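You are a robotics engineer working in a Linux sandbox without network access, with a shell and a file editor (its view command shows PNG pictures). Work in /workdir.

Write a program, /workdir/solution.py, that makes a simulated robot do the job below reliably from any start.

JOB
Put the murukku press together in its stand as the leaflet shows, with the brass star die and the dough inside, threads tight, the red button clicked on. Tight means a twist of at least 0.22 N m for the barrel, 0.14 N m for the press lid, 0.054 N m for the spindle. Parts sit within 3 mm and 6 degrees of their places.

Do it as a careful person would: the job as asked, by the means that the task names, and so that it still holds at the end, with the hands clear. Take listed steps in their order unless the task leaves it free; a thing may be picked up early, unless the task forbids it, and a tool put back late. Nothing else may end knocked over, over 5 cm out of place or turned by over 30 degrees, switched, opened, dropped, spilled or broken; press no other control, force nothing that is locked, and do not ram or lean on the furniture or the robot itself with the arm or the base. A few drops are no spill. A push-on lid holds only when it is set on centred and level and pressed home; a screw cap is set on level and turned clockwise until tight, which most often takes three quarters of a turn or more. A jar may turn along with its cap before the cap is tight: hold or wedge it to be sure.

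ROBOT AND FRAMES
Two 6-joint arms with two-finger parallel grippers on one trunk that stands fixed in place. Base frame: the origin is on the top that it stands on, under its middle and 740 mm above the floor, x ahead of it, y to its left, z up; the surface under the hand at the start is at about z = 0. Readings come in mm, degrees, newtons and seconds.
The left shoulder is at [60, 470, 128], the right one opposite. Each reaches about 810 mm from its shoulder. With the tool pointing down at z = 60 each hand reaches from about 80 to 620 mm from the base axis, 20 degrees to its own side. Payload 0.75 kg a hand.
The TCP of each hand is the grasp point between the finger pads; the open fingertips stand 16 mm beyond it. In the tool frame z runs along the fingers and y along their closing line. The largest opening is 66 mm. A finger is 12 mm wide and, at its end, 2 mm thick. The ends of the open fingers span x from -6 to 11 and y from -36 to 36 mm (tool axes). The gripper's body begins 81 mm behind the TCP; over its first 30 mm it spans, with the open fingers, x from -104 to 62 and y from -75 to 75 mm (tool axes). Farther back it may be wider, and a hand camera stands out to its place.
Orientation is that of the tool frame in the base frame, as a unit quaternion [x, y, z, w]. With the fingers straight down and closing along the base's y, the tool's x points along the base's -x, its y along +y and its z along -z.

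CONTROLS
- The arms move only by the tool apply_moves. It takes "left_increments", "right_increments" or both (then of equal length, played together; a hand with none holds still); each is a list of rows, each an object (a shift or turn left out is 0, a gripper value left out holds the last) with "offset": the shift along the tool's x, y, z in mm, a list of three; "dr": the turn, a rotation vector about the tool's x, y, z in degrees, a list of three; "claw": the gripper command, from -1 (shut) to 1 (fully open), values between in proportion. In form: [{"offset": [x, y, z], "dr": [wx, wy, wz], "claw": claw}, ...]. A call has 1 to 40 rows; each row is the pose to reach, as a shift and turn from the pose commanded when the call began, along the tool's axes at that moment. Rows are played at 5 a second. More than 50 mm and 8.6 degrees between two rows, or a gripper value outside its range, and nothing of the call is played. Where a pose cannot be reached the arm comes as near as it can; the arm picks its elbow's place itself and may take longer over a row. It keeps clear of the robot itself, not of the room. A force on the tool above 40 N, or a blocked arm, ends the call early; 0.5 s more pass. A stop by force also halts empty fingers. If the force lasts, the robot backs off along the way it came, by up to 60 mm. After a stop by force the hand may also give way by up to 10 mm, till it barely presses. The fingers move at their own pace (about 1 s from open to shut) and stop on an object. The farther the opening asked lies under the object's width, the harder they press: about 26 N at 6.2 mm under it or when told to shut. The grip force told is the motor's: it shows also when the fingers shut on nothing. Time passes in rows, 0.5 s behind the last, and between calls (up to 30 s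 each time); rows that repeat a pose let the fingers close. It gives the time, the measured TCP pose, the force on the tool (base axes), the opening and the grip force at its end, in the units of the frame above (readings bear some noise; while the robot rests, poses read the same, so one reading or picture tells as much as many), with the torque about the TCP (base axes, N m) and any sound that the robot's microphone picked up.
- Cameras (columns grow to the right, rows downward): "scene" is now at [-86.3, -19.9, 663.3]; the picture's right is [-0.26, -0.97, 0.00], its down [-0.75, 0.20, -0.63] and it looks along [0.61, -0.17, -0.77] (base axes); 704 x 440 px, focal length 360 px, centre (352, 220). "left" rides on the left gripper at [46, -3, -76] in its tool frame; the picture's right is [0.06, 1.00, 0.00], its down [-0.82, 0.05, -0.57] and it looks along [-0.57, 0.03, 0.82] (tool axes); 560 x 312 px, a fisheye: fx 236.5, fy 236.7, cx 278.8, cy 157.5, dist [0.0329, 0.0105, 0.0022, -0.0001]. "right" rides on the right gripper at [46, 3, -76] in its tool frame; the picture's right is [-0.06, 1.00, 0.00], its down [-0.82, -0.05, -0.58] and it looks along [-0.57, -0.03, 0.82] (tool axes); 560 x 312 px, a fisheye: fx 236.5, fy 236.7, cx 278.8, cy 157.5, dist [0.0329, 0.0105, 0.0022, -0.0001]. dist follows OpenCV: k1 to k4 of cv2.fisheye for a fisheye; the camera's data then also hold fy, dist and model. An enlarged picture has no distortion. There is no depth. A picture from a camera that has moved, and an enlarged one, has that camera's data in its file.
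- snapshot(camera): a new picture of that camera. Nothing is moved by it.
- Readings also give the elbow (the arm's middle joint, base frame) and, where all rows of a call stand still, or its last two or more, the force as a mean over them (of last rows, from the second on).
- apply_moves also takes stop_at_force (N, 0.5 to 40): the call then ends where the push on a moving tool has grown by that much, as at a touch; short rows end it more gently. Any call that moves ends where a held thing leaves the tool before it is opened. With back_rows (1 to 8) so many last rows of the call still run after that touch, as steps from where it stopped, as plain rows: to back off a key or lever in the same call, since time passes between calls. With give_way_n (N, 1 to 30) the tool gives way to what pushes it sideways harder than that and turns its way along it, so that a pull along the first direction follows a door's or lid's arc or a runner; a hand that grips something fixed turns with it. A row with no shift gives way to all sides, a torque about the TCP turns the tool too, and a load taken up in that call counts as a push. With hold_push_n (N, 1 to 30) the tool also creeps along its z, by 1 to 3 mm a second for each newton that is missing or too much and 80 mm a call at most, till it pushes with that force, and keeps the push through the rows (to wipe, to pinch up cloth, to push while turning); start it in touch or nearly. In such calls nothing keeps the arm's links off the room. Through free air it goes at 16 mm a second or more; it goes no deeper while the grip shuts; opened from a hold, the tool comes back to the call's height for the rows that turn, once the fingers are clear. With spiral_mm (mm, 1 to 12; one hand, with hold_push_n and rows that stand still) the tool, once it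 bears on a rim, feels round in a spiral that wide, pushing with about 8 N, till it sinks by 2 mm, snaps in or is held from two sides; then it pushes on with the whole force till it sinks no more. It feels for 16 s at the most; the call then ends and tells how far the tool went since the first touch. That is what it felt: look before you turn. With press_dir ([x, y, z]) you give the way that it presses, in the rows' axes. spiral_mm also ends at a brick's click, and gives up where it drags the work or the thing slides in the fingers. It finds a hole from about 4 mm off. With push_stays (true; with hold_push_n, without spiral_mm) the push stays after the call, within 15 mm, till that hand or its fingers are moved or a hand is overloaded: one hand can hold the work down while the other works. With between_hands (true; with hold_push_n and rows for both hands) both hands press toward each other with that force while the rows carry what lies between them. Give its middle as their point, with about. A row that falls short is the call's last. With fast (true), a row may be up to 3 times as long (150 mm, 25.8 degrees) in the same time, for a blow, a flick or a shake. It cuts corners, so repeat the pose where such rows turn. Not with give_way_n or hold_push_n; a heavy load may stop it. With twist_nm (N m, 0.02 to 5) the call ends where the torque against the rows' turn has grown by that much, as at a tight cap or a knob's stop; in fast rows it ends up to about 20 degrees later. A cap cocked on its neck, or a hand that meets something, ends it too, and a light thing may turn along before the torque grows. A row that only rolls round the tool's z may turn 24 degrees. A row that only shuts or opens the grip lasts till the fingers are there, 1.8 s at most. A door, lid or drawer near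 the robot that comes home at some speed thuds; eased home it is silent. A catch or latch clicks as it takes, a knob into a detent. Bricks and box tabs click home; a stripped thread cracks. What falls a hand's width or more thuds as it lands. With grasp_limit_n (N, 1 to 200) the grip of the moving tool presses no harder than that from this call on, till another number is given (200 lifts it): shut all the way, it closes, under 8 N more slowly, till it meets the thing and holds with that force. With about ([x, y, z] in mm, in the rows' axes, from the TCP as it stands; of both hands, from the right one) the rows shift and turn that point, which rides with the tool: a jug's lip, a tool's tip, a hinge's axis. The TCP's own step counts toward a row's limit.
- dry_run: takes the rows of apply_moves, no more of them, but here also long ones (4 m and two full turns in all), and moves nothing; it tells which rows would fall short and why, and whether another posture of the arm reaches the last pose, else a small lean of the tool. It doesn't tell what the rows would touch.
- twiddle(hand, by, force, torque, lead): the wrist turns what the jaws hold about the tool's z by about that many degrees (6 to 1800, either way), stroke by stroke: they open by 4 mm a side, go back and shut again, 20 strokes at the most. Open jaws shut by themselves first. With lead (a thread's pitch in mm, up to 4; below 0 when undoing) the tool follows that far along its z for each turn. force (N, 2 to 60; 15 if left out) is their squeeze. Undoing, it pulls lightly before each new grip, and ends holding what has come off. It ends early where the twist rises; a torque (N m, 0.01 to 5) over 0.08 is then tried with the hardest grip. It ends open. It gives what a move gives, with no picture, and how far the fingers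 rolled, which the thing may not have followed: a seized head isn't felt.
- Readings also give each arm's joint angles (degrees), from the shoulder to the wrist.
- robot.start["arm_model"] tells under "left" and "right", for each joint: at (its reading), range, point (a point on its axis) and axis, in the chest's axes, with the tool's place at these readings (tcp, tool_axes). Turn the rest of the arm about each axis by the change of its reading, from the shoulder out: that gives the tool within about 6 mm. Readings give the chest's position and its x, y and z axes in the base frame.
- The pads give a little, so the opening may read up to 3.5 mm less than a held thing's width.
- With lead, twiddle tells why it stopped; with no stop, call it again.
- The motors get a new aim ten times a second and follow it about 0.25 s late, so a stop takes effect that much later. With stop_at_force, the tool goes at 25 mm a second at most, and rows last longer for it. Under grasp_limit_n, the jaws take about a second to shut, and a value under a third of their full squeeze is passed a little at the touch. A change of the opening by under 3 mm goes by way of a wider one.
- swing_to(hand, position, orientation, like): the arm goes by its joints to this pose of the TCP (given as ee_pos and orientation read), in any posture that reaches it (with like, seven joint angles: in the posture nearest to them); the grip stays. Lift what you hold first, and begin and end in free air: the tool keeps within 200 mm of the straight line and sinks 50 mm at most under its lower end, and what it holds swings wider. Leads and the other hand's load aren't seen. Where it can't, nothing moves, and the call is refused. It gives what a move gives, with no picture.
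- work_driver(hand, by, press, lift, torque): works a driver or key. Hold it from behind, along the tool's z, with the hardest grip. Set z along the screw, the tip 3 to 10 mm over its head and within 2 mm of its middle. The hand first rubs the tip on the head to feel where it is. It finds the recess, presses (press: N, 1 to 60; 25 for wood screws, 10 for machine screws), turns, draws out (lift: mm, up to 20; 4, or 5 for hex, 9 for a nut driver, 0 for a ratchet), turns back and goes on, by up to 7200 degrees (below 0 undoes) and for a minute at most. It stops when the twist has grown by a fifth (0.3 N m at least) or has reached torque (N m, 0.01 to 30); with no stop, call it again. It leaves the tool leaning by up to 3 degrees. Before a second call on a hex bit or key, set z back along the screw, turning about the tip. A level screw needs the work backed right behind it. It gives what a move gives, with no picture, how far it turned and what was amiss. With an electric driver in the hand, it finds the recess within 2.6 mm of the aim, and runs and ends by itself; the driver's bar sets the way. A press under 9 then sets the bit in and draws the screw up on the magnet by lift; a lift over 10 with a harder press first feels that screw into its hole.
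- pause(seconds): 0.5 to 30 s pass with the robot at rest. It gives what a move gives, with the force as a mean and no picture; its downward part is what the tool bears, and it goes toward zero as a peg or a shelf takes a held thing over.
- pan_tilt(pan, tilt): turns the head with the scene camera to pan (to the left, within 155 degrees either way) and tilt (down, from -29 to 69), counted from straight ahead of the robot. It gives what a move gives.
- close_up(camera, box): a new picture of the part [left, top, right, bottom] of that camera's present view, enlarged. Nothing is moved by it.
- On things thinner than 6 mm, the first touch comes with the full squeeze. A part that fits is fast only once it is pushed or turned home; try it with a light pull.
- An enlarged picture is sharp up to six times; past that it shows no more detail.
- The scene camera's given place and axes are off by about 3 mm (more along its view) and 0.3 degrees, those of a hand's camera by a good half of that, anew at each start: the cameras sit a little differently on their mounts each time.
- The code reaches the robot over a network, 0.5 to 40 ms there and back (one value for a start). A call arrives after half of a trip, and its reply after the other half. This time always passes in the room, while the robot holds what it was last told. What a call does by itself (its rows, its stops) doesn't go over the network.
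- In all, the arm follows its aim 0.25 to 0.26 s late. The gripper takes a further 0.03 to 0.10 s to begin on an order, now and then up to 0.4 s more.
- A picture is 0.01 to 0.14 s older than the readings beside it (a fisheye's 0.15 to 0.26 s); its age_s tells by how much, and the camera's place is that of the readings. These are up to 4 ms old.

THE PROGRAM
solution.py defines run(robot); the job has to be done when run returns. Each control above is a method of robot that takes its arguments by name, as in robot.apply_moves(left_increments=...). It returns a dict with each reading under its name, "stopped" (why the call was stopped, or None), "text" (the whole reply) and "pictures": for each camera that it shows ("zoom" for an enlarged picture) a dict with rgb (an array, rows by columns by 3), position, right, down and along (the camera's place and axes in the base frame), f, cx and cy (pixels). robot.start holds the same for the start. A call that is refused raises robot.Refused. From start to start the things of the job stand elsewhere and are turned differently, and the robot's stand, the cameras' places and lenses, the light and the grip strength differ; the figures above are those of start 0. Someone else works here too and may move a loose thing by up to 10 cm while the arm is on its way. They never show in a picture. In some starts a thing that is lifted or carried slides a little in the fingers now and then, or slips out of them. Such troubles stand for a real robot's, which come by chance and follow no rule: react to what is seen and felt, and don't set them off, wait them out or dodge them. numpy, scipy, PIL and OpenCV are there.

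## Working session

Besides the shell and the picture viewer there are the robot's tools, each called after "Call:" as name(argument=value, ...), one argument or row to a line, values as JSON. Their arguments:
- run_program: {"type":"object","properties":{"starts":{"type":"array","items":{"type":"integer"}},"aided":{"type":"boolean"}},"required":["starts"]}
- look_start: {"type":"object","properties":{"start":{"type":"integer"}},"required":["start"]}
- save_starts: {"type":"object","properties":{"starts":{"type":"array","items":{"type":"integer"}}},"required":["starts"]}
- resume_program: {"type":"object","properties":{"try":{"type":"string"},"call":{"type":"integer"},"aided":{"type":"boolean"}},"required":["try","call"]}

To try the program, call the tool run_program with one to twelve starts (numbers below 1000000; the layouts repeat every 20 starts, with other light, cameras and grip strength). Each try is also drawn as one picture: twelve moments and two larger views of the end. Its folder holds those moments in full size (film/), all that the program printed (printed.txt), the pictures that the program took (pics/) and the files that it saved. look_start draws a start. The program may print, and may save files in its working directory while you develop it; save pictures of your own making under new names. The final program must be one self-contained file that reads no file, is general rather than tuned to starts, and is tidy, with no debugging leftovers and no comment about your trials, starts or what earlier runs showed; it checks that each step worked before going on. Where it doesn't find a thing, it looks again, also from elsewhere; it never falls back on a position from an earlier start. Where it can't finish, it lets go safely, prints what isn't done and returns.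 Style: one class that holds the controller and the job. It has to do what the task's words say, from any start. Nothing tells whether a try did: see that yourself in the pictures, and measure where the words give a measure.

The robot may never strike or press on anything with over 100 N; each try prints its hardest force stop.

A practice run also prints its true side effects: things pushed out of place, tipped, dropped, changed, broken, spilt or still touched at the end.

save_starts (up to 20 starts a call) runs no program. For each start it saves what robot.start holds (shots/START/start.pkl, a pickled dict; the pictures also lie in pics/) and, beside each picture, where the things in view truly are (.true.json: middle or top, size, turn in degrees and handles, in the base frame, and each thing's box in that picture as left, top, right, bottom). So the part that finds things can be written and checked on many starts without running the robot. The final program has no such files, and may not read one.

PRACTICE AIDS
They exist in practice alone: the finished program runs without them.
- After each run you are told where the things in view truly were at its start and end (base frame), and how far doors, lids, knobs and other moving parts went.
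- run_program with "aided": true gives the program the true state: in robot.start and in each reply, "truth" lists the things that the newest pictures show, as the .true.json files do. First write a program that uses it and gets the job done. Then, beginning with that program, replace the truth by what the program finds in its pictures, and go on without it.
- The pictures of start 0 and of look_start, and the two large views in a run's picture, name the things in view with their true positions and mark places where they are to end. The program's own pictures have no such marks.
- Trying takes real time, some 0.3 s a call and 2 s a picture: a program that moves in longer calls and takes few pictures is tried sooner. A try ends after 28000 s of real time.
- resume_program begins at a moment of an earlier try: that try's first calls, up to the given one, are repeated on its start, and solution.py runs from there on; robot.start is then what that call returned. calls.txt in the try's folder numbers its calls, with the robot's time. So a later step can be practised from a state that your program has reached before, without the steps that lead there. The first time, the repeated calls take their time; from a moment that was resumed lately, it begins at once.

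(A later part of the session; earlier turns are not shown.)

```bash
cd /workdir && sed -n 1,560p press.py
```

```text
"""Assemble the murukku press: model-based vision, closed-loop placing, checked steps.

Lengths are in mm, poses are 4 x 4 matrices in the base frame. A part's own frame has its
origin in the middle of its foot and z along its axis.
"""
import itertools
from functools import lru_cache
from types import SimpleNamespace

import cv2
import numpy as np
from scipy.linalg import block_diag
from scipy.spatial import ConvexHull
from scipy.spatial.transform import Rotation

# ---------------------------------------------------------------- poses

UP = np.array([0.0, 0.0, 1.0])


def shift(x=0.0, y=0.0, z=0.0):
    pose = np.eye(4)
    pose[:3, 3] = x, y, z
    return pose


def turn(axis, degrees):
    c, s = np.cos(np.radians(degrees)), np.sin(np.radians(degrees))
    i, j = (axis + 1) % 3, (axis + 2) % 3
    pose = np.eye(4)
    pose[i, i], pose[i, j], pose[j, i], pose[j, j] = c, -s, s, c
    return pose


def inv(pose):
    out = np.eye(4)
    out[:3, :3] = pose[:3, :3].T
    out[:3, 3] = -pose[:3, :3].T @ pose[:3, 3]
    return out


def carry(pose, points):
    return points @ pose[:3, :3].T + pose[:3, 3]


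def to_vector(pose):
    return np.r_[pose[:3, 3], cv2.Rodrigues(np.ascontiguousarray(pose[:3, :3]))[0].ravel()]


def from_vector(vector):
    pose = shift(*vector[:3])
    pose[:3, :3] = cv2.Rodrigues(np.array(vector[3:], float))[0]
    return pose


def between(a, b, share):
    return a @ from_vector(to_vector(inv(a) @ b) * share)


def apart(a, b):
    """Distance (mm) and angle (degrees) between two poses."""
    step = to_vector(inv(a) @ b)
    return np.linalg.norm(step[:3]), np.degrees(np.linalg.norm(step[3:]))


def yaw_of(pose):
    return np.degrees(np.arctan2(pose[1, 0] - pose[0, 1], pose[0, 0] + pose[1, 1]))


def tilt_of(pose):
    return np.degrees(np.arccos(np.clip(pose[2, 2], -1, 1)))


def wrap(degrees, period=360.0):
    return (degrees + period / 2) % period - period / 2


def pointing(heading, pitch):
    """Fingers down, leaning forward by pitch along heading, with the camera trailing."""
    return turn(2, heading) @ turn(1, 180 - pitch)


# ---------------------------------------------------------------- the arms

SIDE = {"left": -1, "right": 1}
JOINT_LOW = np.array([-170, -100, 24, -150, 14, -168.0])
JOINT_HIGH = np.array([170, 66, 172, 150, 122, 168.0])
STICTION = np.array([0.26, 0.7, 0.35, 0.13, 0.12, 0.25])   # degrees of aim that friction swallows
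LASTING = np.array([0.9, 0.9, 1.0, 2.5, 2.5, 3.0, 6, 6, 6])          # how far the joints (degrees) and the
PASSING = np.array([0.15, 0.15, 0.2, 0.4, 0.4, 0.4, 0.8, 0.8, 0.8])  # shoulder (mm) lie off their readings
GIVE = np.array([0.6, 0.4, 0.3, 0.5, 0.5, 3.0])            # degrees that a joint yields to 1 N m
LEVER = np.array([9.0, 9.0, 7.0, 3.0, 3.5, 0.6])           # mm at the fingers for a degree


def shoulder(hand):
    return np.array([60.0, -470.0 * SIDE[hand], 128.0])


def link_frames(hand, joints):
    """The frames of the six joints and, last, of the tool."""
    side, frames = SIDE[hand], [shift(*shoulder(hand))]
    links = (((0, 0, 0), 2, side), ((0, 0, 0), 1, 1), ((59.55, 0, 300), 1, 1),
             ((0, 0, 200), 2, side), ((0, 0, 100), 1, 1), ((0, 0, 199.75), 2, side))
    for (offset, axis, sense), angle in zip(links, joints):
        frames.append(frames[-1] @ shift(*offset) @ turn(axis, sense * angle))
    return frames[1:]


def tool_pose(hand, joints):
    return link_frames(hand, joints)[-1]


def joints_for(hand, pose):
    """Elbow-up joint angles for a tool pose; beyond reach the elbow comes out straight."""
    side, upper, fore = SIDE[hand], np.hypot(59.55, 300), 300.0
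    crook = np.arctan2(59.55, 300)
    x, y, z = pose[:3, 3] - 199.75 * pose[:3, 2] - shoulder(hand)
    bend = np.arccos(np.clip((x * x + y * y + z * z - upper ** 2 - fore ** 2) / (2 * upper * fore), -1, 1))
    lift = np.arctan2(np.hypot(x, y), z) - np.arctan2(fore * np.sin(bend), upper + fore * np.cos(bend)) - crook
    waist = np.arctan2(y, x)
    wrist = (turn(2, np.degrees(waist)) @ turn(1, np.degrees(lift + bend + crook)))[:3, :3].T @ pose[:3, :3]
    return np.degrees([side * waist, lift, bend + crook, side * np.arctan2(wrist[1, 2], wrist[0, 2]),
                       np.arccos(np.clip(wrist[2, 2], -1, 1)), side * np.arctan2(wrist[2, 1], -wrist[2, 0])])


# ---------------------------------------------------------------- shapes

def cone(radius, z0, z1, top=None, x=0.0, hole=False):
    top = radius if top is None else top
    rim = np.exp(2j * np.pi * np.arange(20) / 20)
    corners = [(x + r * c.real, r * c.imag, z) for r, z in ((radius, z0), (top, z1)) for c in rim]
    return SimpleNamespace(planes=None, rims=((radius, z0), (top, z1)), x=x, hole=hole, corners=np.array(corners))


def hull(corners, hole=False):
    corners = np.array(corners, float)
    solid = ConvexHull(corners)
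    creases = [corners[np.delete(face, k)] for i, face in enumerate(solid.simplices)
               for k, j in enumerate(solid.neighbors[i])
               if j > i and solid.equations[i, :3] @ solid.equations[j, :3] < 0.97]
    return SimpleNamespace(planes=np.unique(solid.equations.round(4), axis=0), creases=creases,
                           hole=hole, corners=corners)


def hexagon(flats, z0, z1, top=None, hole=False):
    rim = np.exp(1j * np.radians(30 + 60 * np.arange(6))) / np.sqrt(3)
    return hull([(c.real, c.imag, z) for width, z in ((flats, z0), (top or flats, z1)) for c in width * rim], hole)


def box(xs, ys, zs):
    return hull([(x, y, z) for x in xs for y in ys for z in zs])


@lru_cache(maxsize=128)
def fingers(opening):
    corners = ((-1.5, 0, 16.7), (8.4, 0, 16.7), (-1.5, 1.7, 16.7), (8.4, 1.7, 16.7), (-24, 6.3, -45), (21, 6.3, -45),
               (-18, 30, -45), (22, 32, -42), (26, 6, -62), (26, 34, -62), (-24, 6, -81), (-24, 34, -81),
               (20, 6, -81), (20, 34, -81))
    return [hull([(x, side * (y + opening / 2), z) for x, y, z in corners]) for side in (1, -1)]


def finger_outline(opening):
    """The straight edges of the fingers that their own camera sees against the background."""
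    lines = (((8.0, 0, 16.85), (-1.0, 0, 16.85)), ((-2.5, 0.24, 14.4), (-24.04, 6.28, -45)),
             ((8.8, 2.45, 15.0), (14.9, 16.8, -16.3)))
    creases = [(np.array(line) + [0, opening / 2, 0]) * [1, side, 1] for line in lines for side in (1, -1)]
    return [SimpleNamespace(planes=np.array([[0, 0, 0, 1e3]]), creases=creases, hole=False,
                            corners=np.vstack(creases))]


PALM = [box((-22, 20), (-75, 75), (-115, -81)), box((36, 62), (-12, 12), (-96, -72)),
        box((-106, -20), (-25, 25), (-145, -83)), box((-28, 28), (-30, 30), (-225, -111))]
FOREARM = box((-32, 32), (-36, 36), (-200, 125))
DIE = [cone(23.5, 0, 3)]
SHAPES = {
    "board": [box((-200, 330), (-440, 440), (-12, 0))],
    "leaflet": [hull([(x, y, z) for y in (-210, 210) for x, z in ((-96, 0), (96, 0), (96, 265), (85, 265))])],
    "mat": [cone(40, 0, 2)],
    "pedestal": [cone(12, 0, 12)],
    "holder": [cone(12.5, 0, 25), cone(6.5, 0, 25, hole=True)],
    "stand": [cone(70, 0, 15), cone(70, 15, 18, 67), cone(39, 18, 26), cone(39, 26, 28, 37),
              hexagon(55, 18, 28, hole=True)],
    "sev die": DIE,
    "ribbon die": DIE,
    "cup": [hexagon(54, 0, 22.8), hexagon(54, 22.8, 24, 51.6), cone(24.4, 22.8, 24, 25.6, hole=True),
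            cone(24.4, 13, 22.8, hole=True), cone(18.4, 0, 13, hole=True)],
    "star die": DIE,
    "barrel": [cone(24, 0.5, 94.3), cone(24, 94.3, 95, 23.3), cone(22, 0, 95, hole=True)],
    "dough": [cone(19, 2.5, 57.5)],
    "piston": [cone(20.5, 0.5, 10), cone(20.5, 10, 11, 19.5), cone(8, 11, 30.7), cone(8, 30.7, 32, 6.7)],
    "lid": [cone(28.4, 0.5, 14, 28.1), cone(11, 14, 28), cone(5.5, 26.3, 28, 7, hole=True), cone(5.5, 9, 26.3, hole=True)],
    "spindle": [cone(5, 0, 60.5), cone(11.1, 60.5, 71), cone(11.1, 71, 72, 10), hexagon(9, 72, 82.4),
                hexagon(9, 82.4, 84, 7), cone(3, 84, 93), cone(3, 93, 94, 2)],
    "crank": [cone(11, 0.1, 11.9), box((10, 70), (-6, 6), (4, 8)), cone(5, 9, 19.5, 9.9, x=64),
              cone(9.9, 19.5, 32, 11.5, x=64), cone(11.5, 32, 40.5, 10.6, x=64), cone(10.6, 40.5, 47, 7, x=64),
              hexagon(9.9, 0, 11.9, hole=True)],
    "button": [cone(9, 0, 12.8), cone(9, 12.8, 16, 6)],
}


def inside(shape, points, grow=0.0):
    filled = np.zeros(points.shape[:-1], bool)
    for solid in shape:
        margin = -grow if solid.hole else grow
        if solid.planes is not None:
            hit = (points @ solid.planes[:, :3].T + solid.planes[:, 3]).max(-1) < margin
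        else:
            (r0, z0), (r1, z1) = solid.rims
            z = points[..., 2]
            radius = r0 + (r1 - r0) * np.clip((z - z0) / (z1 - z0), 0, 1)
            ends = abs(margin) if solid.hole else max(margin, 0.0)
            hit = (z > z0 - ends) & (z < z1 + ends) & (np.hypot(points[..., 0] - solid.x, points[..., 1]) < radius + margin)
        filled = filled & ~hit if solid.hole else filled | hit
    return filled


def corners_of(shape):
    return np.vstack([solid.corners for solid in shape if not solid.hole])


def edge_points(shape, eye, step):
    """Points, with their directions, on the creases of a shape and on its limbs as seen from eye."""
    points, directions, done = [np.zeros((0, 3))], [np.zeros((0, 3))], set()

    def add_line(a, b):
        length = np.linalg.norm(b - a)
        count = int(length / step)
        points.append(a + np.outer((np.arange(count) + 0.5) / max(count, 1), b - a))
        directions.append(np.tile((b - a) / length, (count, 1)))

    for solid in shape:
        if solid.planes is not None:
            for a, b in solid.creases:
                add_line(a, b)
            continue
        for radius, z in solid.rims:
            if (radius, z, solid.x) not in done:
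                done.add((radius, z, solid.x))
                count = max(12, int(2 * np.pi * radius / step))
                rim = np.exp(2j * np.pi * np.arange(count) / count)
                points.append(np.c_[solid.x + radius * rim.real, radius * rim.imag, np.full(count, z)])
                directions.append(np.c_[-rim.imag, rim.real, np.zeros(count)])
        (r0, z0), (r1, z1) = solid.rims
        toward = complex(eye[0] - solid.x, eye[1])
        cosine = (r0 + (r1 - r0) * (eye[2] - z0) / (z1 - z0)) / (abs(toward) + 1e-9)
        if not solid.hole and abs(cosine) < 1:
            for c in np.exp(1j * (np.angle(toward) + np.array([1, -1]) * np.arccos(cosine))):
                add_line(*[np.array([solid.x + r * c.real, r * c.imag, z]) for r, z in solid.rims])
    return np.vstack(points), np.vstack(directions)


def hidden(points, eye, shape, pose, grow):
    """Which points a shape hides from the eye."""
    local = carry(inv(pose), points)
    sight = carry(inv(pose), eye) - local
    length = np.linalg.norm(sight, axis=1)
    sight = sight / length[:, None] + 1e-12
    corners, pad = corners_of(shape), max(grow, 0.0)
    a, b = (corners.min(0) - pad - local) / sight, (corners.max(0) + pad - local) / sight
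    enter, leave = np.maximum(np.minimum(a, b).max(1), 0.5), np.minimum(np.maximum(a, b).min(1), length)
    crossing = np.flatnonzero(leave > enter)
    out = np.zeros(len(points), bool)
    if len(crossing):
        along = enter[crossing, None] + np.outer((leave - enter)[crossing], np.linspace(0, 1, 32) ** 1.4)
        out[crossing] = inside(shape, local[crossing, None] + along[..., None] * sight[crossing, None], grow).any(1)
    return out


def skin(shape, step):
    """Points all over the outside of a shape, for clearance checks."""
    solids = [solid for solid in shape if not solid.hole]
    return np.vstack([edge_points(solids, np.array(eye), step)[0] for eye in ((1e4, 0, 0), (0, 1e4, 0))])


WRAPS = {name: hull(corners_of(shape)) for name, shape in SHAPES.items()}
SKINS = {name: skin(shape, 30.0 if name in ("board", "leaflet") else 7.0) for name, shape in SHAPES.items()}
SKINS["leaflet"] = np.array([(x, y, 265 * (x + 96) / 181) for x in range(-96, 90, 15) for y in range(-210, 211, 21)])
COLOURS = {"stand": "black", "barrel": "brass", "lid": "brass", "cup": "brass", "piston": "brass", "star die": "brass",
           "dough": "pale", "spindle": "steel", "crank": "wood", "button": "red"}


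def painted(name):
    """The solids of a part that bear its colour."""
    return SHAPES[name][2:6] if name == "crank" else SHAPES[name]


def core(shape):
    """Points scattered through the inside of a shape."""
    corners = corners_of(shape)
    points = np.random.default_rng(0).uniform(corners.min(0), corners.max(0), (2000, 3))
    return points[inside(shape, points)][:80]


CORES = {name: core(painted(name)) for name in COLOURS}


# ---------------------------------------------------------------- pictures

def camera_pose(picture):
    u, _, v = np.linalg.svd(np.c_[picture["right"], picture["down"], picture["along"]])
    pose = shift(*picture["position"])
    pose[:3, :3] = u @ v
    return pose


def project(picture, camera, points):
    camera = camera.astype(points.dtype)
    local = (points - camera[:3, 3]) @ camera[:3, :3]
    if picture.get("dist") is None:
        plane = local[..., :2] / np.maximum(local[..., 2:], 1e-3)
    else:
        off_axis = np.maximum(np.hypot(local[..., 0], local[..., 1]), 1e-9)
        angle = np.arctan2(off_axis, local[..., 2])
        bent = angle * np.polyval(np.array([*picture["dist"][::-1], 1], points.dtype), angle ** 2)
        plane = local[..., :2] * (bent / off_axis)[..., None]
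    return plane * [picture["f"], picture.get("fy") or picture["f"]] + [picture["cx"] - 0.5, picture["cy"] - 0.5]


def sight_lines(picture, camera, pixels):
    plane = (np.asarray(pixels, float) - [picture["cx"] - 0.5, picture["cy"] - 0.5]) / picture["f"]
    bent = np.maximum(np.linalg.norm(plane, axis=-1, keepdims=True), 1e-9)
    if picture.get("dist") is None:
        angle = np.arctan(bent)
    else:
        angle = bent
        for _ in range(8):
            angle = bent / np.polyval([*picture["dist"][::-1], 1.0], angle ** 2)
    return np.concatenate([plane * np.sin(angle) / bent, np.cos(angle)], -1) @ camera[:3, :3].T


def at_height(picture, camera, pixels, z):
    lines = sight_lines(picture, camera, pixels)
    return camera[:3, 3] + lines * (z - camera[2, 3]) / np.minimum(lines[..., 2:], -1e-3)


def in_view(picture, pixels):
    height, width = picture["rgb"].shape[:2]
    seen = (pixels > 3).all(-1) & (pixels[..., 0] < width - 4) & (pixels[..., 1] < height - 4)
    if picture.get("dist") is not None:
        seen &= np.linalg.norm(pixels - [picture["cx"], picture["cy"]], axis=-1) < 1.12 * picture["f"]
    return seen


def visible_edges(picture, camera, shape, pose, screens=(), spacing=4.0):
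    """The edge points of a shape that a picture should show; screens are (shape, pose, margin)."""
    eye = camera[:3, 3]
    step = np.clip(spacing * np.linalg.norm(eye - pose[:3, 3]) / picture["f"], 0.6, 10.0)
    points, directions = edge_points(shape, carry(inv(pose), eye), step)
    points, directions = carry(pose, points), directions @ pose[:3, :3].T
    keep = in_view(picture, project(picture, camera, points))
    for screen in [(shape, pose, -0.15), *screens]:
        points, directions = points[keep], directions[keep]
        keep = ~hidden(points, eye, *screen) if len(points) else np.zeros(0, bool)
    return points[keep], directions[keep]


def smooth(picture):
    if "smooth" not in picture:
        picture["smooth"] = cv2.GaussianBlur(16 * np.sqrt(picture["rgb"].astype(np.float32) + 8), (0, 0), 0.7)
    return picture["smooth"]


def edge_normals(picture, camera, points, directions):
    pixels = project(picture, camera, points)
    along = project(picture, camera, points + 0.1 * directions) - pixels
    along /= np.linalg.norm(along, axis=1, keepdims=True) + 1e-12
    return pixels, np.c_[-along[:, 1], along[:, 0]]


def nearest_edges(picture, pixels, normals, reach):
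    """Offset along each normal to the likeliest edge within reach pixels, and that edge's strength."""
    steps = np.arange(-np.ceil(reach) - 2, np.ceil(reach) + 3)
    profile = 0
    for side in (-1.5, 0.0, 1.5):
        grid = ((pixels + side * normals[:, ::-1] * [1, -1])[:, None] + steps[:, None] * normals[:, None]).astype(np.float32)
        profile = profile + cv2.remap(smooth(picture), grid, None, cv2.INTER_LINEAR, borderMode=cv2.BORDER_REPLICATE) / 3
    slope = np.linalg.norm(profile[:, 2:] - profile[:, :-2], axis=2) / 2
    before, here, after, steps = slope[:, :-2], slope[:, 1:-1], slope[:, 2:], steps[2:-2]
    merit = np.sqrt(np.minimum(here, 40)) * np.exp(-0.5 * (steps / (0.7 * reach)) ** 2)
    merit *= (here > before) & (here >= after) & (here > 2.0)
    best = np.arange(len(pixels)), merit.argmax(1)
    offset = steps[best[1]] + 0.5 * (before - after)[best] / np.minimum((before - 2 * here + after)[best], -1e-6)
    found = merit[best] > 0
    return offset * found, here[best] * found


def edge_support(picture, pixels, normals, spread):
    """How well the picture bears out edges of these normals, give or take spread pixels (0 to 1 each)."""
    shrink = max(1.0, spread / 3)
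    key = "support", round(spread)
    if key not in picture:
        small = cv2.resize(smooth(picture), None, fx=1 / shrink, fy=1 / shrink, interpolation=cv2.INTER_AREA)
        dx, dy = cv2.Sobel(small, -1, 1, 0, scale=1 / 8), cv2.Sobel(small, -1, 0, 1, scale=1 / 8)
        xx, xy, yy = (dx * dx).sum(2), (dx * dy).sum(2), (dy * dy).sum(2)
        power = [np.sqrt(np.abs(xx * c.real ** 2 + 2 * xy * c.real * c.imag + yy * c.imag ** 2))
                 for c in np.exp(1j * np.pi * np.arange(8) / 8).tolist()]
        maps = []
        for k in range(8):
            clear = np.maximum(power[k] - 1.2 * power[k - 4], 0)
            clear = clear / (clear + 5)
            maps.append(cv2.GaussianBlur(cv2.dilate(clear, np.ones((3, 3), np.uint8)) if spread > 2 else clear, (0, 0), 0.8))
        picture[key] = np.array(maps), shrink
    maps, shrink = picture[key]
    sector = np.round(np.arctan2(normals[..., 1], normals[..., 0]) * 8 / np.pi).astype(int) % 8
    at = ((pixels + 0.5) / shrink).astype(int)
    return maps[sector, np.clip(at[..., 1], 0, maps.shape[1] - 1), np.clip(at[..., 0], 0, maps.shape[2] - 1)]


def leeway(mm, degrees):
    """Root of a pose's covariance, from standard deviations along and about its axes."""
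    return np.diag(np.r_[np.broadcast_to(mm, 3), np.radians(np.broadcast_to(degrees, 3))] + 1e-6)


def unknown(pose, mm=0.0, degrees=0.0):
    """A pose to be fitted, with how far it may be off along and about its own axes."""
    return SimpleNamespace(pose=pose.copy(), prior=pose.copy(), spread=leeway(mm, degrees), doubt=None)


def surprise(link):
    """How far a fitted pose lies from its prior, in standard deviations."""
    return np.linalg.solve(link.spread, to_vector(inv(link.prior) @ link.pose))


def product(chain):
    pose = np.eye(4)
    for link in chain:
        pose = pose @ getattr(link, "pose", link)
    return pose


def fit_edges(pictures, eye, bodies, screens, reaches):
    """Fit the unknown links in the chains of the eye and the bodies to the edges in the pictures.

    bodies maps names to (shape, chain), screens lists (shape, chain, margin) that only hide things,
    reaches gives the search width in mm for each round. Returns for each body the share of its
    edge points that were met and their number.
    """
    chains = [eye] + [chain for _, chain in bodies.values()]
    links = list({id(link): link for chain in chains for link in chain if hasattr(link, "pose")}.values())
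    column = {id(link): 6 * k for k, link in enumerate(links)}
    spread = block_diag(*[link.spread for link in links])
    samples, tally = {}, {}
    for round_, reach in enumerate(reaches):
        normal_matrix = np.eye(len(spread))
        pull = -np.concatenate([surprise(link) for link in links])
        camera = product(eye)
        poses = {name: product(chain) for name, (_, chain) in bodies.items()}
        tally = {name: np.zeros(2) for name in bodies}
        for k, picture in enumerate(pictures):
            for name, (shape, chain) in bodies.items():
                pose = poses[name]
                if round_ % 4 == 0:
                    others = [(bodies[other][0], poses[other], -0.15) for other in bodies if other != name]
                    others += [(solid, product(place), margin) for solid, place, margin in screens]
                    points, directions = visible_edges(picture, camera, shape, pose, others)
                    samples[k, name] = carry(inv(pose), points), directions @ pose[:3, :3]
                if len(samples[k, name][0]) < 5:
                    continue
                points, directions = carry(pose, samples[k, name][0]), samples[k, name][1] @ pose[:3, :3].T
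                scale = picture["f"] / np.linalg.norm(points - camera[:3, 3], axis=1).mean()
                width = np.clip(reach * scale, 2.0, 30.0)
                pixels, normals = edge_normals(picture, camera, points, directions)
                offset, strength = nearest_edges(picture, pixels, normals, width)
                moved = project(picture, camera, points[:, None] + 0.01 * np.eye(3)) - pixels[:, None]
                gain = (moved * normals[:, None]).sum(2) / 0.01
                jacobian = np.zeros((len(points), len(spread)))
                for links_here, sense in ((chain, 1), (eye, -1)):
                    for depth, link in enumerate(links_here):
                        if id(link) in column:
                            frame = product(links_here[:depth + 1])
                            twist = np.c_[gain @ frame[:3, :3], np.cross(points - frame[:3, 3], gain) @ frame[:3, :3]]
                            jacobian[:, column[id(link)]:column[id(link)] + 6] += sense * twist
                jacobian = jacobian @ spread
                weight = strength / (strength + 6) / (1 + (offset / (0.4 * width)) ** 2)
                weight /= (0.3 ** 2 + (0.1 * scale) ** 2) * (1 + len(points) / 40)
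                normal_matrix += (jacobian.T * weight) @ jacobian
                pull += (jacobian.T * weight) @ offset
                tally[name] += ((strength > 0) & (np.abs(offset) < max(1.2, 0.6 * scale))).sum(), len(points)
        doubt = np.linalg.inv(normal_matrix)
        step = spread @ doubt @ pull
        for link in links:
            own = slice(column[id(link)], column[id(link)] + 6)
            link.pose, link.doubt = link.pose @ from_vector(step[own]), doubt[own, own]
    return {name: (met / max(count, 1), int(count)) for name, (met, count) in tally.items()}


def best_move(views, camera, frame, spread, tries=1500):
    """The rigid move of some edges that fits the pictures best.

    views lists each picture with the (points, directions) of each thing in it. The move is drawn in
    the given frame, with the given leeway, and narrowed down round the best draws.
    """
    eye, random = inv(frame) @ camera, np.random.default_rng(0)
    free = np.diag(spread) > 1e-5
    draws, marks = random.normal(size=(tries, 6)) * free, []

    def seen(picture, local, draws):
        moves = draws @ spread.T
        turned = local @ Rotation.from_rotvec(moves[:, 3:]).as_matrix().transpose(0, 2, 1)
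        return project(picture, eye, (turned + moves[:, None, :3]).astype(np.float32))

    for picture, edges in views:
        weight = np.concatenate([np.full(len(points), 1 / (len(points) + 30)) for points, _ in edges])
        if len(weight) >= 8:
            some = np.linspace(0, len(weight) - 1, min(len(weight), 260)).astype(int)
            points, directions = (np.vstack(column)[some] for column in zip(*edges))
            pixels, normals = edge_normals(picture, camera, points, directions)
            local = carry(inv(frame), points)
            scatter = np.median(np.linalg.norm(seen(picture, local, draws[:40]) - pixels, axis=2))
            marks.append((picture, local, normals, scatter, weight[some] / weight[some].sum()))
    if not marks:
        return np.eye(4)
    for width in (0.4, 0.2, 0.1, 0.05):
        merit = np.mean([edge_support(picture, seen(picture, local, draws), normals, max(2.0, 0.9 * width * scatter)) @ weight
                         for picture, local, normals, scatter, weight in marks], axis=0)
        order = np.argsort(0.003 * (draws ** 2).sum(1) - merit)
        best = draws[order[0]]
        draws = np.repeat(draws[order[:int(width * 100)]], int(tries / width / 170), axis=0)
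        draws += 0.8 * width * random.normal(size=draws.shape) * free * random.random((len(draws), 1))
    return frame @ from_vector(spread @ best) @ inv(frame)


def ramp(values, low, high):
    return np.clip((values - low) / (high - low), 0, 1)


def tint(picture, colour):
    """How much each pixel has that colour (0 to 1), judged against the pale ground."""
    if "tints" not in picture:
        logs = np.log(cv2.GaussianBlur(picture["rgb"], (0, 0), 1).astype(np.float32) + 6)
        some = logs[::6, ::6].reshape(-1, 3)
        red, green, blue = (logs - np.median(some[some[:, 1] > np.median(some[:, 1])], axis=0)).transpose(2, 0, 1)
        warm, rich = red - green, green - blue
        yellow = ramp(rich - warm, 0.08, 0.2) * ramp(warm, -0.2, -0.12)
        glare = ramp(picture["rgb"][..., 0].astype(np.float32), 235, 250)
        grey = ramp(np.abs(warm) + np.abs(rich), 0.3, 0.2)
        picture["tints"] = {
            "brass": yellow * np.maximum(0.3 + 0.7 * ramp(rich, 0.4, 0.6), glare),
            "pale": yellow * ramp(rich, 0.65, 0.45),
            "wood": ramp(warm, 0.15, 0.24) * ramp(rich, 0.08, 0.16) * ramp(rich - warm, 0.3, 0.15),
            "red": ramp(warm - rich, 0.25, 0.45),
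            "black": grey * ramp(green, -0.55, -0.75),
            "steel": grey * ramp(cv2.morphologyEx(green, cv2.MORPH_GRADIENT, np.ones((9, 9))), 0.15, 0.35)}
    return picture["tints"][colour]


def resampled(picture, lens, size):
    """A pinhole picture as another lens at the same place would give it."""
    scale = lens["f"] / picture["f"]
    offset = [lens[key] - 0.5 - scale * (picture[key] - 0.5) for key in ("cx", "cy")]
    return cv2.warpAffine(picture["rgb"], np.c_[scale * np.eye(2), offset], size, borderMode=cv2.BORDER_REPLICATE)


def attitudes(name, tilts):
    """The ways in which a part may be turned when it is tipped by one of the tilts."""
    for tilt in tilts:
        yaws = range(0, 360, 10) if name == "crank" else range(0, 360, 20) if tilt % 180 else [0]
        spins = range(0, 60, 20 if tilt % 180 else 10) if name in ("cup", "stand") else [0]
        for yaw, spin in itertools.product(yaws, spins):
            yield turn(2, yaw) @ turn(0, tilt) @ turn(2, spin)
```

```bash
cd /workdir && sed -n 560,1080p press.py
```

```text
            yield turn(2, yaw) @ turn(0, tilt) @ turn(2, spin)


def outline_of(picture, camera, corners):
    return cv2.convexHull(project(picture, camera, corners).astype(np.float32))[:, 0]


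def sample(image, pixels):
    at = np.round(pixels).astype(int)
    return image[np.clip(at[..., 1], 0, image.shape[0] - 1), np.clip(at[..., 0], 0, image.shape[1] - 1)]


def slide_over(picture, camera, name, pose, moves, free):
    """How well a part's edges and colour are met (about 0 to 1) when its image is moved by each of the moves.

    Only the free pixels count.
    """
    points, directions = visible_edges(picture, camera, SHAPES[name], pose, spacing=7.0)
    if len(points) < 8:
        return np.zeros(len(moves))
    pixels, normals = edge_normals(picture, camera, points, directions)
    core = carry(pose, CORES[name])
    inner = project(picture, camera, core)
    rim = outline_of(picture, camera, carry(pose, corners_of(painted(name))))
    rim = np.vstack([rim, (rim + np.roll(rim, 1, 0)) / 2]) - inner.mean(0)
    margin = 3 * picture["f"] / np.linalg.norm(core[0] - camera[:3, 3])
    halo = inner.mean(0) + rim * (1 + margin / np.linalg.norm(rim, axis=1, keepdims=True))

    def mean(values, places, otherwise):
        weight = sample(free, places + moves[:, None]) * 0.8 + 0.2
        return ((values - otherwise) * (weight > 0.5)).sum(1) / weight.sum(1) + otherwise

    colour = tint(picture, COLOURS[name])
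    edges = mean(edge_support(picture, pixels + moves[:, None], normals, 3), pixels, 0.0)
    fill = mean(sample(colour, inner + moves[:, None]), inner, 0.0)
    spill = mean(sample(colour, halo + moves[:, None]), halo, 0.0)
    return edges * fill * (1 - 0.7 * spill) / 0.6


# ---------------------------------------------------------------- the job

BOARD_TOP = 12.0
PINCH = np.array([3.0, 0.0, 12.0])      # where the finger ends hold a thing, in the tool frame
ANY, SIXTHS = range(0, 360, 10), range(0, 360, 60)
FITTINGS = {"leaflet": (233, 200, 0), "mat": (-100, -150, 0), "holder": (20, -250, 0), "pedestal": (30, 250, 0),
            "ribbon die": (30, 170, 12), "sev die": (30, 330, 12)}      # on the board, from the stand


def hold(height, width, sides=ANY, x=0.0):
    """Where a part is pinched, how wide it is there and from which headings."""
    return SimpleNamespace(site=shift(x, 0, height), width=width, sides=sides)


def step(onto, rest, hover, down, sunk, grasp, toppled, turns=ANY, steepest=50, righting=None, squeeze=200, lean=5):
    """How a part goes in. rest is where its foot comes to lie over the stand's foot; from there it is aimed at the
    height hover, lowered toward down and taken as entered below sunk. toppled lists the tilts it may be found at;
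    lean is the tilt in degrees that it may seem to have in its place.
    """
    return SimpleNamespace(**locals())


def thread(height, depth, opening, pitch, travel, stop, tight):
    """Where the fingers turn a part, and the torques read when it has run home and when it is surely tight."""
    return SimpleNamespace(**locals())


STEPS = {
    "cup": step("stand", 18, 14, 4, 7, hold(18, 54, range(30, 360, 60)), (18, 90), SIXTHS, 40),
    "star die": step("cup", 31, 17, None, None, hold(1, 47), (20,), steepest=30, lean=10),
    "barrel": step("cup", 40, 6, -1, 2.5, hold(80, 48), (90,), righting=hold(62, 48)),
    "dough": step("barrel", 34, 100, 55, 70, hold(52, 38), (90,), righting=hold(38, 38), squeeze=12, lean=15),
    "piston": step("barrel", 94, 39, 15, 25, hold(24, 16), (20, 40, 120), steepest=40, lean=10),
    "lid": step("barrel", 125, 7, -1, 2.5, hold(22.5, 22), (22,)),
    "spindle": step("lid", 147, 3, -2, 2.5, hold(65, 22), (84,), steepest=60),
    "crank": step("spindle", 203, 26, 16, 19.5, hold(7, 22, [0]), (88, -88), SIXTHS, 30, hold(29, 23, x=64), lean=12),
    "button": step("spindle", 215, 14, 4, 7.5, hold(10, 18), (90,), lean=12),
}
THREADS = {"barrel": thread(75, 5, 64, 2.0, 6, 0.12, 0.48), "lid": thread(4, 8, 66, 2.0, 6, 0.10, 0.36),
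           "spindle": thread(61, -8, 36, 4.0, 16, 0.05, 0.22)}
FIRST_TURN = 44.0       # degrees by which the hand that brings the spindle starts its thread


class Trouble(Exception):
    """A step did not go as planned."""


class PressAssembler:
    """Drives the robot and does the job."""

    def __init__(self, robot):
        self.robot = robot
        self.things = {}
        self.built = ["stand"]
        self.turned = dict.fromkeys(STEPS, 0.0)
        self.fast = set()           # parts that may be joined to the press, and must not be pulled
        self.guessed = False        # whether the barrel has lain on its side, so that its foot is a guess
        self.dead_ends = []
        self.arms = {hand: SimpleNamespace(error=np.zeros(18), doubt=np.diag(np.r_[LASTING, PASSING] ** 2), joints=None,
                                           slack=np.zeros(6), mount=None, held=None, grip=None, width=0.0, parked=False)
                     for hand in SIDE}
        self.lenses = robot.start["pictures"]
        self.note(robot.start)
        for hand, arm in self.arms.items():
            arm.mount = inv(self.pose(hand)) @ camera_pose(self.lenses[hand])

    # ------------------------------------------------------------ moving

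    def note(self, reply):
        """Take in the readings of a reply."""
        self.reply = reply
        for hand, arm in self.arms.items():
            read = shift(*reply[hand + "_ee_pos"])
            read[:3, :3] = Rotation.from_quat(reply[hand + "_orientation"]).as_matrix()
            joints = joints_for(hand, read)
            if arm.joints is not None:
                way = np.abs(joints - arm.joints) @ LEVER
                self.forget(hand, np.exp(-way / 200), min(way / 8, 0.4))
            arm.joints, arm.opening = joints, reply[hand + "_gripper_width"]
            if arm.held == "button" and any(sound in reply["text"] for sound in ("snap", "click")):
                self.fast.add("button")
        return reply

    def forget(self, hand, kept, fresh):
        """Let the passing part of the arm's error, the play in its gears, fade and take on new doubt."""
        arm, fade = self.arms[hand], np.repeat([1.0, kept], 9)
        arm.error = arm.error * fade
        arm.doubt = arm.doubt * np.outer(fade, fade)
        arm.doubt[9:, 9:] += np.diag(PASSING ** 2) * max(1 - kept ** 2, fresh ** 2)

    def pose(self, hand, more=0.0):
        """Where the tool truly is, as well as that is known."""
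        arm = self.arms[hand]
        error = arm.error[:9] + arm.error[9:] + more
        return shift(*error[6:]) @ tool_pose(hand, arm.joints + error[:6])

    def reading(self, hand, pose):
        """What the joints read when the tool is truly at pose."""
        error = self.arms[hand].error[:9] + self.arms[hand].error[9:]
        return joints_for(hand, shift(*-error[6:]) @ pose) - error[:6]

    def belief(self, hand):
        """The tool's pose as an unknown to be fitted; its gain leads from the fit back to the arm's error."""
        arm, link = self.arms[hand], unknown(self.pose(hand))
        effect = np.array([to_vector(inv(link.pose) @ self.pose(hand, 0.01 * step)) / 0.01 for step in np.eye(9)]).T
        effect = np.c_[effect, effect]
        link.spread = np.linalg.cholesky(effect @ arm.doubt @ effect.T + leeway(0.1, 0.02) ** 2)
        link.gain = np.linalg.solve(link.spread, effect @ arm.doubt).T
        return link

    def learn(self, hand, link):
        arm = self.arms[hand]
        arm.error = arm.error + link.gain @ surprise(link)
        arm.doubt = arm.doubt - link.gain @ (np.eye(6) - link.doubt) @ link.gain.T

    def move(self, hand, *goals, speed=40.0, opening=None, touch=False):
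        """Go through the goals on straight lines, at speed mm a row; touch tells that the hand may be held up."""
        path = [self.pose(hand)]
        for goal in goals:
            mm, degrees = apart(path[-1], goal)
            count = int(np.ceil(max(mm / speed, degrees / min(7.0, max(2.0, speed / 4)), 1)))
            path += [between(path[-1], goal, k / count) for k in range(1, count + 1)]
        if apart(path[-2], path[-1])[0] > 12:
            path.insert(-1, between(path[-2], path[-1], 0.75))
        self.play(hand, [self.reading(hand, pose) for pose in path[1:]], opening, touch)

    def play(self, hand, steps, opening=None, touch=False):
        """Go through joint readings, aiming past the joints' friction. The arm's slack is how far its aim leads."""
        arm = self.arms[hand]
        before, last, slack = arm.joints, arm.joints, np.clip(arm.slack, -STICTION - 0.25, STICTION + 0.25)
        aim = last_aim = tool_pose(hand, before + arm.slack)
        rows = []
        for joints in steps:
            moving = np.abs(joints - last) * LEVER > 0.2
            slack = np.where(moving, np.sign(joints - last) * STICTION, slack)
            last = np.where(moving, joints, last)
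            goal = tool_pose(hand, joints + slack)
            mm, degrees = apart(last_aim, goal)
            count = int(np.ceil(max(mm / 49, degrees / 8.4, 1)))
            for k in range(1, count + 1):
                change = to_vector(inv(aim) @ between(last_aim, goal, k / count))
                rows.append({"offset": change[:3].tolist(), "dr": np.degrees(change[3:]).tolist()})
            last_aim = goal
        if len(rows) > 40:
            self.play(hand, steps[:len(steps) // 2], opening, touch)
            return self.play(hand, steps[len(steps) // 2:], opening, touch)
        if opening is not None:
            rows[0]["claw"] = float(np.clip(opening / 33 - 1, -1, 1))
        stopped = self.send(hand, rows)
        if stopped:
            raise Trouble(f"the {hand} arm was {stopped}")
        lag = steps[-1] + slack - arm.joints
        arm.slack = lag if touch else np.clip(lag, -STICTION, STICTION)
        if np.abs(steps[-1] - before).max() < 5:
            arm.slack += 0.5 * np.clip(lag - arm.slack, -0.5, 0.5)

    def send(self, hand, rows, **options):
        """Play rows as they are; returns why they were stopped, if they were."""
        arm = self.arms[hand]
        stopped = self.note(self.robot.apply_moves(**{hand + "_increments": rows}, **options))["stopped"]
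        arm.parked = False
        if stopped:
            arm.slack = np.zeros(6)
        return stopped

    def calm(self, hand):
        """Wait till the arm is at rest, since a picture is older than the readings beside it."""
        for _ in range(6):
            before = self.pose(hand)
            self.note(self.robot.pause(seconds=0.5))
            if apart(before, self.pose(hand))[0] < 0.5:
                break

    def settle(self, hand, goal, point=PINCH, within=0.6, height=2.0, tries=6):
        """Aim at the goal over again till the readings put a point of the hand there; tells whether they do."""
        for k in range(tries + 1):
            miss = carry(self.pose(hand), point) - carry(goal, point)
            if np.hypot(*miss[:2]) < within and abs(miss[2]) < height:
                return True
            if k < tries:
                self.move(hand, goal, speed=8)
        return False

    def bear(self, hand, force):
        """Lean straight down with that force, by aiming each joint off as its load asks; 0 eases off."""
        arm = self.arms[hand]
        frames = link_frames(hand, arm.joints)
        pinch = carry(frames[-1], PINCH)
        axes = [SIDE[hand] * frame[:3, 2] if k in (0, 3, 5) else frame[:3, 1] for k, frame in enumerate(frames)]
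        torques = np.array([axis @ np.cross(pinch - frame[:3, 3], -UP) for axis, frame in zip(axes, frames)]) / 1000
        self.play(hand, [arm.joints + force * torques * GIVE] * 3, touch=True)

    def roll(self, hand, degrees, stride=24.0, **options):
        """Turn the last joint alone, clockwise; returns why it was stopped, if it was."""
        count = max(int(np.ceil(abs(degrees) / stride)), 1)
        return self.send(hand, [{"dr": [0, 0, degrees * k / count]} for k in range(1, count + 1)], **options)

    def rolled(self, hand):
        return SIDE[hand] * self.arms[hand].joints[5]

    def jaws(self, hand, opening, **options):
        slack = self.arms[hand].slack
        self.send(hand, [{"claw": float(np.clip(opening / 33 - 1, -1, 1))}], **options)
        self.arms[hand].slack = slack

    # ------------------------------------------------------------ finding the parts

    def overview(self):
        """One sharp picture of the whole work place, pieced together from enlarged ones."""
        self.note(self.robot.pan_tilt(pan=0, tilt=57))
        wide = self.wide_picture("scene")
        height, width = wide["rgb"].shape[:2]
        whole = dict(wide, rgb=np.zeros((2 * height, 3 * width, 3), np.uint8), f=1150.0, cx=1.5 * width, cy=height)
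        for row, column in np.ndindex(2, 3):
            tile = dict(f=whole["f"], cx=whole["cx"] - column * width, cy=whole["cy"] - row * height)
            corners = np.array([[0, 0], [width, height]]) - [tile["cx"], tile["cy"]]
            frame = corners * wide["f"] / tile["f"] + [wide["cx"], wide["cy"]] + [[-1], [2]]
            zoom = self.robot.close_up(camera="scene", box=[int(v) for v in frame.ravel()])["pictures"]["zoom"]
            sharp, blurred = (resampled(picture, tile, (width, height)) for picture in (zoom, wide))
            gain = np.median((blurred[::8, ::8] + 1.0) / (sharp[::8, ::8] + 1.0), axis=(0, 1))
            whole["rgb"][row * height:(row + 1) * height, column * width:(column + 1) * width] = np.minimum(sharp * gain, 255)
        return whole

    def survey(self):
        """Find the board, with all that is fixed on it, and the loose parts from the head's camera."""
        for hand in SIDE:
            self.park(hand)
        picture = self.overview()
        self.find_parts(picture, self.find_board(picture))

    def find_board(self, picture):
        """Fit the board and the stand, when they are not yet known, and the camera's true pose, which is returned."""
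        camera, known = unknown(camera_pose(picture), (3, 3, 5), 0.3), "board" in self.things
        if known:
            board, stand = (unknown(self.things[name]) for name in ("board", "stand"))
        else:
            merit, pose = self.spot(picture, camera.pose, "stand", [0])
            if merit < 0.25:
                raise Trouble("the stand is not in sight")
            board, stand = unknown(shift(*pose[:3, 3]), (8, 8, 0), (0, 0, 8)), unknown(pose, (6, 6, 0), (0, 0, 5))
            self.shake_down([picture], [camera], board, {"board": (SHAPES["board"], [board])}, [])
        bodies = {name: (SHAPES[name], [board, shift(*offset)]) for name, offset in FITTINGS.items()}
        bodies.update(board=(SHAPES["board"], [board]), stand=(SHAPES["stand"], [stand]))
        screens = [(*bodies["leaflet"], 8.0)]
        marks = {name: body for name, body in bodies.items() if name != "leaflet"}
        if fit_edges([picture], [camera], marks, screens, (10, 8, 6, 4, 3, 2, 1.5, 1.5))["board"][0] < 0.5:
            raise Trouble("the board is not in sight")
        if not known:
            self.things = {name: product(chain) for name, (_, chain) in bodies.items()}
            self.things.update({"spindle": self.things["holder"], "star die": self.things["pedestal"] @ shift(0, 0, 12)})
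        return camera.pose

    def find_parts(self, picture, camera, names=None):
        """Look for loose parts: where they were last seen, then all over, the plainest first.

        One that is out of sight keeps its last known pose.
        """
        missing = list(names or (name for name in STEPS if name not in self.built))
        before = {name: self.things.pop(name) for name in missing if name in self.things}
        for name, pose in before.items():
            merit, pose = self.refined(picture, camera, name, pose, self.free_pixels(picture, camera))
            if merit > 0.4:
                self.things[name] = pose
                missing.remove(name)
        for toppled, least in ((False, 0.7), (True, 0.3)):
            found = {}
            while missing:
                for name in missing:
                    if name not in found:
                        found[name] = self.spot(picture, camera, name, (0, *STEPS[name].toppled) if toppled else (0,))
                best = max(missing, key=lambda name: found[name][0])
                if found[best][0] < least:
                    break
                self.things[best] = found[best][1]
                missing.remove(best)
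                found = {name: (merit, pose) for name, (merit, pose) in found.items()
                         if pose is None or apart(pose, self.things[best])[0] > 150}
        self.things.update({name: before[name] for name in missing if name in before})

    def search(self, name):
        """Look for a part from the head, then in its place in the press, then from each hand."""
        self.survey()
        if name not in self.things:
            self.things[name] = self.rest(name)
            self.view(self.nearer_hand(), self.things[name], STEPS[name].hover)
            self.sighted(self.nearer_hand(), name, 3)
        for hand, (y, heading) in itertools.product(SIDE, ((250, 45), (400, 0), (120, 90))):
            if name not in self.things:
                self.clear_for(hand)
                self.travel(hand, shift(300, -y * SIDE[hand], 200) @ pointing(heading * SIDE[hand], 0))
                self.look(hand)
                self.find_parts(self.seen, self.pose(hand) @ self.arms[hand].mount, [name])
        if name not in self.things:
            raise Trouble(f"the {name} is not in sight")

    def view(self, hand, pose, height):
        """Take a hand to where its camera looks steeply down on a place from well over that height."""
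        outward = np.degrees(np.arctan2(*(pose[:3, 3] - shoulder(hand))[1::-1]))
        self.clear_for(hand)
        self.travel(hand, self.leaned(hand, shift(*pose[:3, 3] + (height + 55) * UP) @ pointing(outward, -10), PINCH))

    def sighted(self, hand, name, loose):
        """Whether a look shows the part about where it is thought to be; if not, that thought is given up."""
        try:
            self.look(hand, name, loose)
        except Trouble:
            return False
        return True

    def look_round(self, hand, name, pose):
        """Look for a part near a pose at which the hand's camera has just missed it."""
        camera = self.pose(hand) @ self.arms[hand].mount
        around = pose[:3, 3] + list(itertools.product((-70, 70), (-70, 70), (0, 30)))
        self.find_parts(self.close_picture(hand, camera, around), camera, [name])
        self.dead_ends.append((name, pose))

    def ground(self, points):
        """The height of what lies fixed under each point."""
        heights = np.zeros(len(points))
        for name in ("board", "mat", "pedestal", "stand"):
            if name in self.things:
                local = carry(inv(self.things[name]), points) * [1, 1, 0]
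                for solid in SHAPES[name]:
                    low, high = solid.corners[:, 2].min(), solid.corners[:, 2].max()
                    over = inside([SimpleNamespace(**{**vars(solid), "hole": False})], local + (low + high) / 2 * UP)
                    heights[over] = self.things[name][2, 3] + (low if solid.hole else high)
        return heights if "board" in self.things else heights + BOARD_TOP

    def resting(self, picture, camera, name, attitude, pixel):
        """The pose of a part that rests in that attitude with the middle of its colour seen at the pixel."""
        middle, body = carry(attitude, CORES[name].mean(0)), carry(attitude, np.vstack([SKINS[name], CORES[name]]))
        z = middle[2] - body[:, 2].min() + BOARD_TOP
        for _ in range(3):
            foot = at_height(picture, camera, pixel, z) - middle
            z += (self.ground(body + foot) - (body + foot)[:, 2]).max()
        return shift(*at_height(picture, camera, pixel, z) - middle) @ attitude

    def free_pixels(self, picture, camera):
        """Where a picture is not taken up by things that are already known."""
        free = np.ones(picture["rgb"].shape[:2], np.uint8)
        for name, pose in self.things.items():
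            for solid in SHAPES[name] if name not in ("board", "mat", "pedestal", "stand") else ():
                corners = carry(pose, solid.corners)
                if not solid.hole and (carry(inv(camera), corners)[:, 2] > 20).all():
                    outline = np.clip(outline_of(picture, camera, corners), -1e4, 1e4).astype(np.int32)
                    cv2.fillConvexPoly(free, outline, 0)
        return cv2.erode(free, np.ones((5, 5), np.uint8))

    def spot(self, picture, camera, name, tilts):
        """How well a part is met where it fits the picture best, tipped by one of the tilts, and its pose there."""
        free, size = self.free_pixels(picture, camera), np.ptp(CORES[name], axis=0).max()
        patches = (tint(picture, COLOURS[name]) * free > 0.5).astype(np.uint8)
        _, _, boxes, centres = cv2.connectedComponentsWithStats(cv2.morphologyEx(patches, cv2.MORPH_OPEN, np.ones((3, 3))))
        found = []
        for (left, top, width, height, area), centre in zip(boxes[1:], centres[1:]):
            place = at_height(picture, camera, centre, BOARD_TOP)
            scale = picture["f"] / np.linalg.norm(place - camera[:3, 3])
            if area < 0.04 * (size * scale) ** 2 or max(width, height) > 250 * scale or not 0 < place[0] < 750:
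                continue
            pace = max(3, int(size * scale / 20))
            moves = np.mgrid[left - 2 * pace:left + width + 2 * pace:pace, top - 2 * pace:top + height + 2 * pace:pace]
            moves = moves.reshape(2, -1).T - centre
            for attitude in attitudes(name, tilts):
                pose = self.resting(picture, camera, name, attitude, centre)
                merit = slide_over(picture, camera, name, pose, moves, free)
                found.append((merit.max(), attitude, centre + moves[merit.argmax()]))
        fits = [self.refined(picture, camera, name, self.resting(picture, camera, name, attitude, pixel), free)
                for _, attitude, pixel in sorted(found, key=lambda one: -one[0])[:4]]
        return max(fits, key=lambda one: one[0], default=(0.0, None))

    def refined(self, picture, camera, name, pose, free):
        """A part's pose fitted to the picture, with its merit; poses that a close look has refuted count less."""
        middle, upright = CORES[name].mean(0), tilt_of(pose) < 3
        link = unknown(pose @ shift(*middle), (4, 4, 0.1), (0, 0, 8)) if upright else unknown(pose @ shift(*middle), 3, 8)
        bodies = {name: (SHAPES[name], [link, shift(*-middle)])}
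        screens = [(SHAPES[other], [place], 1.0) for other, place in self.things.items() if other != "board"]
        met, _ = fit_edges([picture], [camera], bodies, screens, (4, 3, 2, 2, 1.5, 1))[name]
        pose = product(bodies[name][1])
        refuted = sum(other == name and np.abs(carry(place, SKINS[name]).mean(0) - carry(pose, SKINS[name]).mean(0)).max() < 12
                      and place[:3, 2] @ pose[:3, 2] > 0.97 for other, place in self.dead_ends)
        merit = met * slide_over(picture, camera, name, pose, np.zeros((1, 2)), free)[0]
        return merit * (1 if upright else 0.85) * 0.6 ** refuted, pose

    # ------------------------------------------------------------ looking with a hand

    def wide_picture(self, camera):
        return dict(self.robot.snapshot(camera=camera)["pictures"][camera])

    def close_picture(self, camera, pose, points):
        """An enlarged picture round the points from a camera that stands at pose."""
        lens = self.lenses[camera]
        height, width = lens["rgb"].shape[:2]
        pixels = np.clip(project(lens, pose, points), 0, [width, height])
        middle = (pixels.min(0) + pixels.max(0)) / 2
        half = np.maximum((pixels.max(0) - pixels.min(0)) / 2 + 0.03 * lens["f"], 0.1 * lens["f"])
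        frame = np.r_[np.maximum(middle - half, 0), np.minimum(middle + half, [width, height])]
        return dict(self.robot.close_up(camera=camera, box=[int(v) for v in frame])["pictures"]["zoom"])

    def calibrate_mount(self, hand):
        """Find how the camera sits on the hand from the outline of its own fingers."""
        arm = self.arms[hand]
        outline = finger_outline(arm.opening)
        picture = self.close_picture(hand, arm.mount, np.array([[3, -45, 10], [3, 45, 10], [-20, 0, -20.0]]))
        edges = visible_edges(picture, arm.mount, outline, np.eye(4))
        found = best_move([(picture, [edges])], arm.mount, np.eye(4), leeway(2.5, 0))
        mount = unknown(arm.mount, 2.0, 0.2)
        mount.pose = inv(found) @ arm.mount
        met, _ = fit_edges([picture], [mount], {"fingers": (outline, [])}, [], (2, 1.5, 1, 1, 0.6, 0.6))["fingers"]
        if met > 0.6:
            arm.mount = mount.pose
        return met > 0.6

    def look(self, hand, focus=None, loose=0.0, wide=True, slid=0.6):
        """Find the hand's true pose, that of the focus and that of the held part from the hand's camera.

        The focus may be loose mm off its known place, the held part slid mm off its known grip.
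        """
        self.calm(hand)
        arm, tool = self.arms[hand], self.belief(hand)
        eye = [tool, arm.mount]
        bodies = {name: (SHAPES[name], self.loose_pose(name, loose if name == focus else None))
                  for name in self.things if name != "leaflet"}
        screens = [(SHAPES["leaflet"], [self.things["leaflet"]], 8.0), (fingers(arm.opening), [tool], 1.2)]
        load = [(SHAPES[arm.held], [tool, arm.grip], 1.0 + slid)] if arm.held else []
        pictures = []
        if wide:
            pictures.append(self.wide_picture(hand))
            self.shake_down(pictures, eye, tool, bodies, screens + load)
            fit_edges(pictures, eye, bodies, screens + load, (4, 3, 2, 2))
        if focus:
            subject = carry(self.things[focus], self.telling_points(focus))
            if arm.held:
                subject = np.vstack([subject, carry(tool.pose @ arm.grip, self.telling_points(arm.held, True))])
            pictures.append(self.close_picture(hand, product(eye), subject))
        press = [(*body, 0.0) for name, body in bodies.items() if name in self.built]
        if arm.held:
            held = self.fit_grip(hand, pictures[-1], tool, screens + press, slid)
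            load = [(*held[arm.held], 1.0)]
        if focus and loose:
            self.shake_down(pictures[-1:], eye, bodies[focus][1][0], {focus: bodies[focus]}, screens + load + press)
        elif focus:
            self.shake_down(pictures, eye, tool, bodies, screens + load)
        if arm.held:
            bodies.update(held)
        met = fit_edges(pictures, eye, bodies, screens, (2, 1.5, 1.2, 1, 0.8, 0.6, 0.6))
        self.seen, self.met = pictures[-1], met
        if focus in STEPS and focus not in self.built and met[focus][0] < 0.55:
            del self.things[focus]
            raise Trouble(f"the {focus} is not where it was")
        if focus in self.built and met[focus][0] < 0.4 and met[focus][1] > 100:
            raise Trouble(f"the {focus} is not seen in its place")
        if arm.held and met[arm.held][0] < 0.5:
            raise Trouble(f"the {arm.held} has shifted in the fingers")
        self.learn(hand, tool)
        if focus and loose:
            self.things[focus] = product(bodies[focus][1])
        if arm.held:
            arm.grip = product(held[arm.held][1][1:])

    def fit_grip(self, hand, picture, tool, screens, slid):
        """The held part as a body to be fitted; a wider slide counts only where it meets the picture clearly better."""
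        arm, best = self.arms[hand], (-1.0, None)
        for mm in (slid, 3.0, 8.0):
            pinch = unknown(shift(*PINCH), (mm, 0.4, mm), 0.5 + mm * np.array([1, 2, 1]))
            chain = [tool.pose, pinch, shift(*-PINCH) @ arm.grip]
            eye, body = [tool.pose @ arm.mount], {arm.held: (SHAPES[arm.held], chain)}
            self.shake_down([picture], eye, pinch, body, screens)
            met, _ = fit_edges([picture], eye, body, screens, (1.5, 1, 0.6))[arm.held]
            if met > best[0] + 0.15:
                best = met, {arm.held: (SHAPES[arm.held], [tool, *chain[1:]])}
            if best[0] > 0.75:
                break
        return best[1]

    @staticmethod
    def shake_down(pictures, eye, link, bodies, screens):
        """Search one unknown link, in the eye's chain or in the bodies', over all its leeway."""
        camera, poses = product(eye), {name: product(chain) for name, (_, chain) in bodies.items()}
        blinds = [(shape, product(chain), margin) for shape, chain, margin in screens]
        views = [(picture, [visible_edges(picture, camera, shape, poses[name], blinds + [
            (bodies[other][0], poses[other], -0.15) for other in bodies if other != name], spacing=7.0)
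            for name, (shape, _) in bodies.items()]) for picture in pictures]
```

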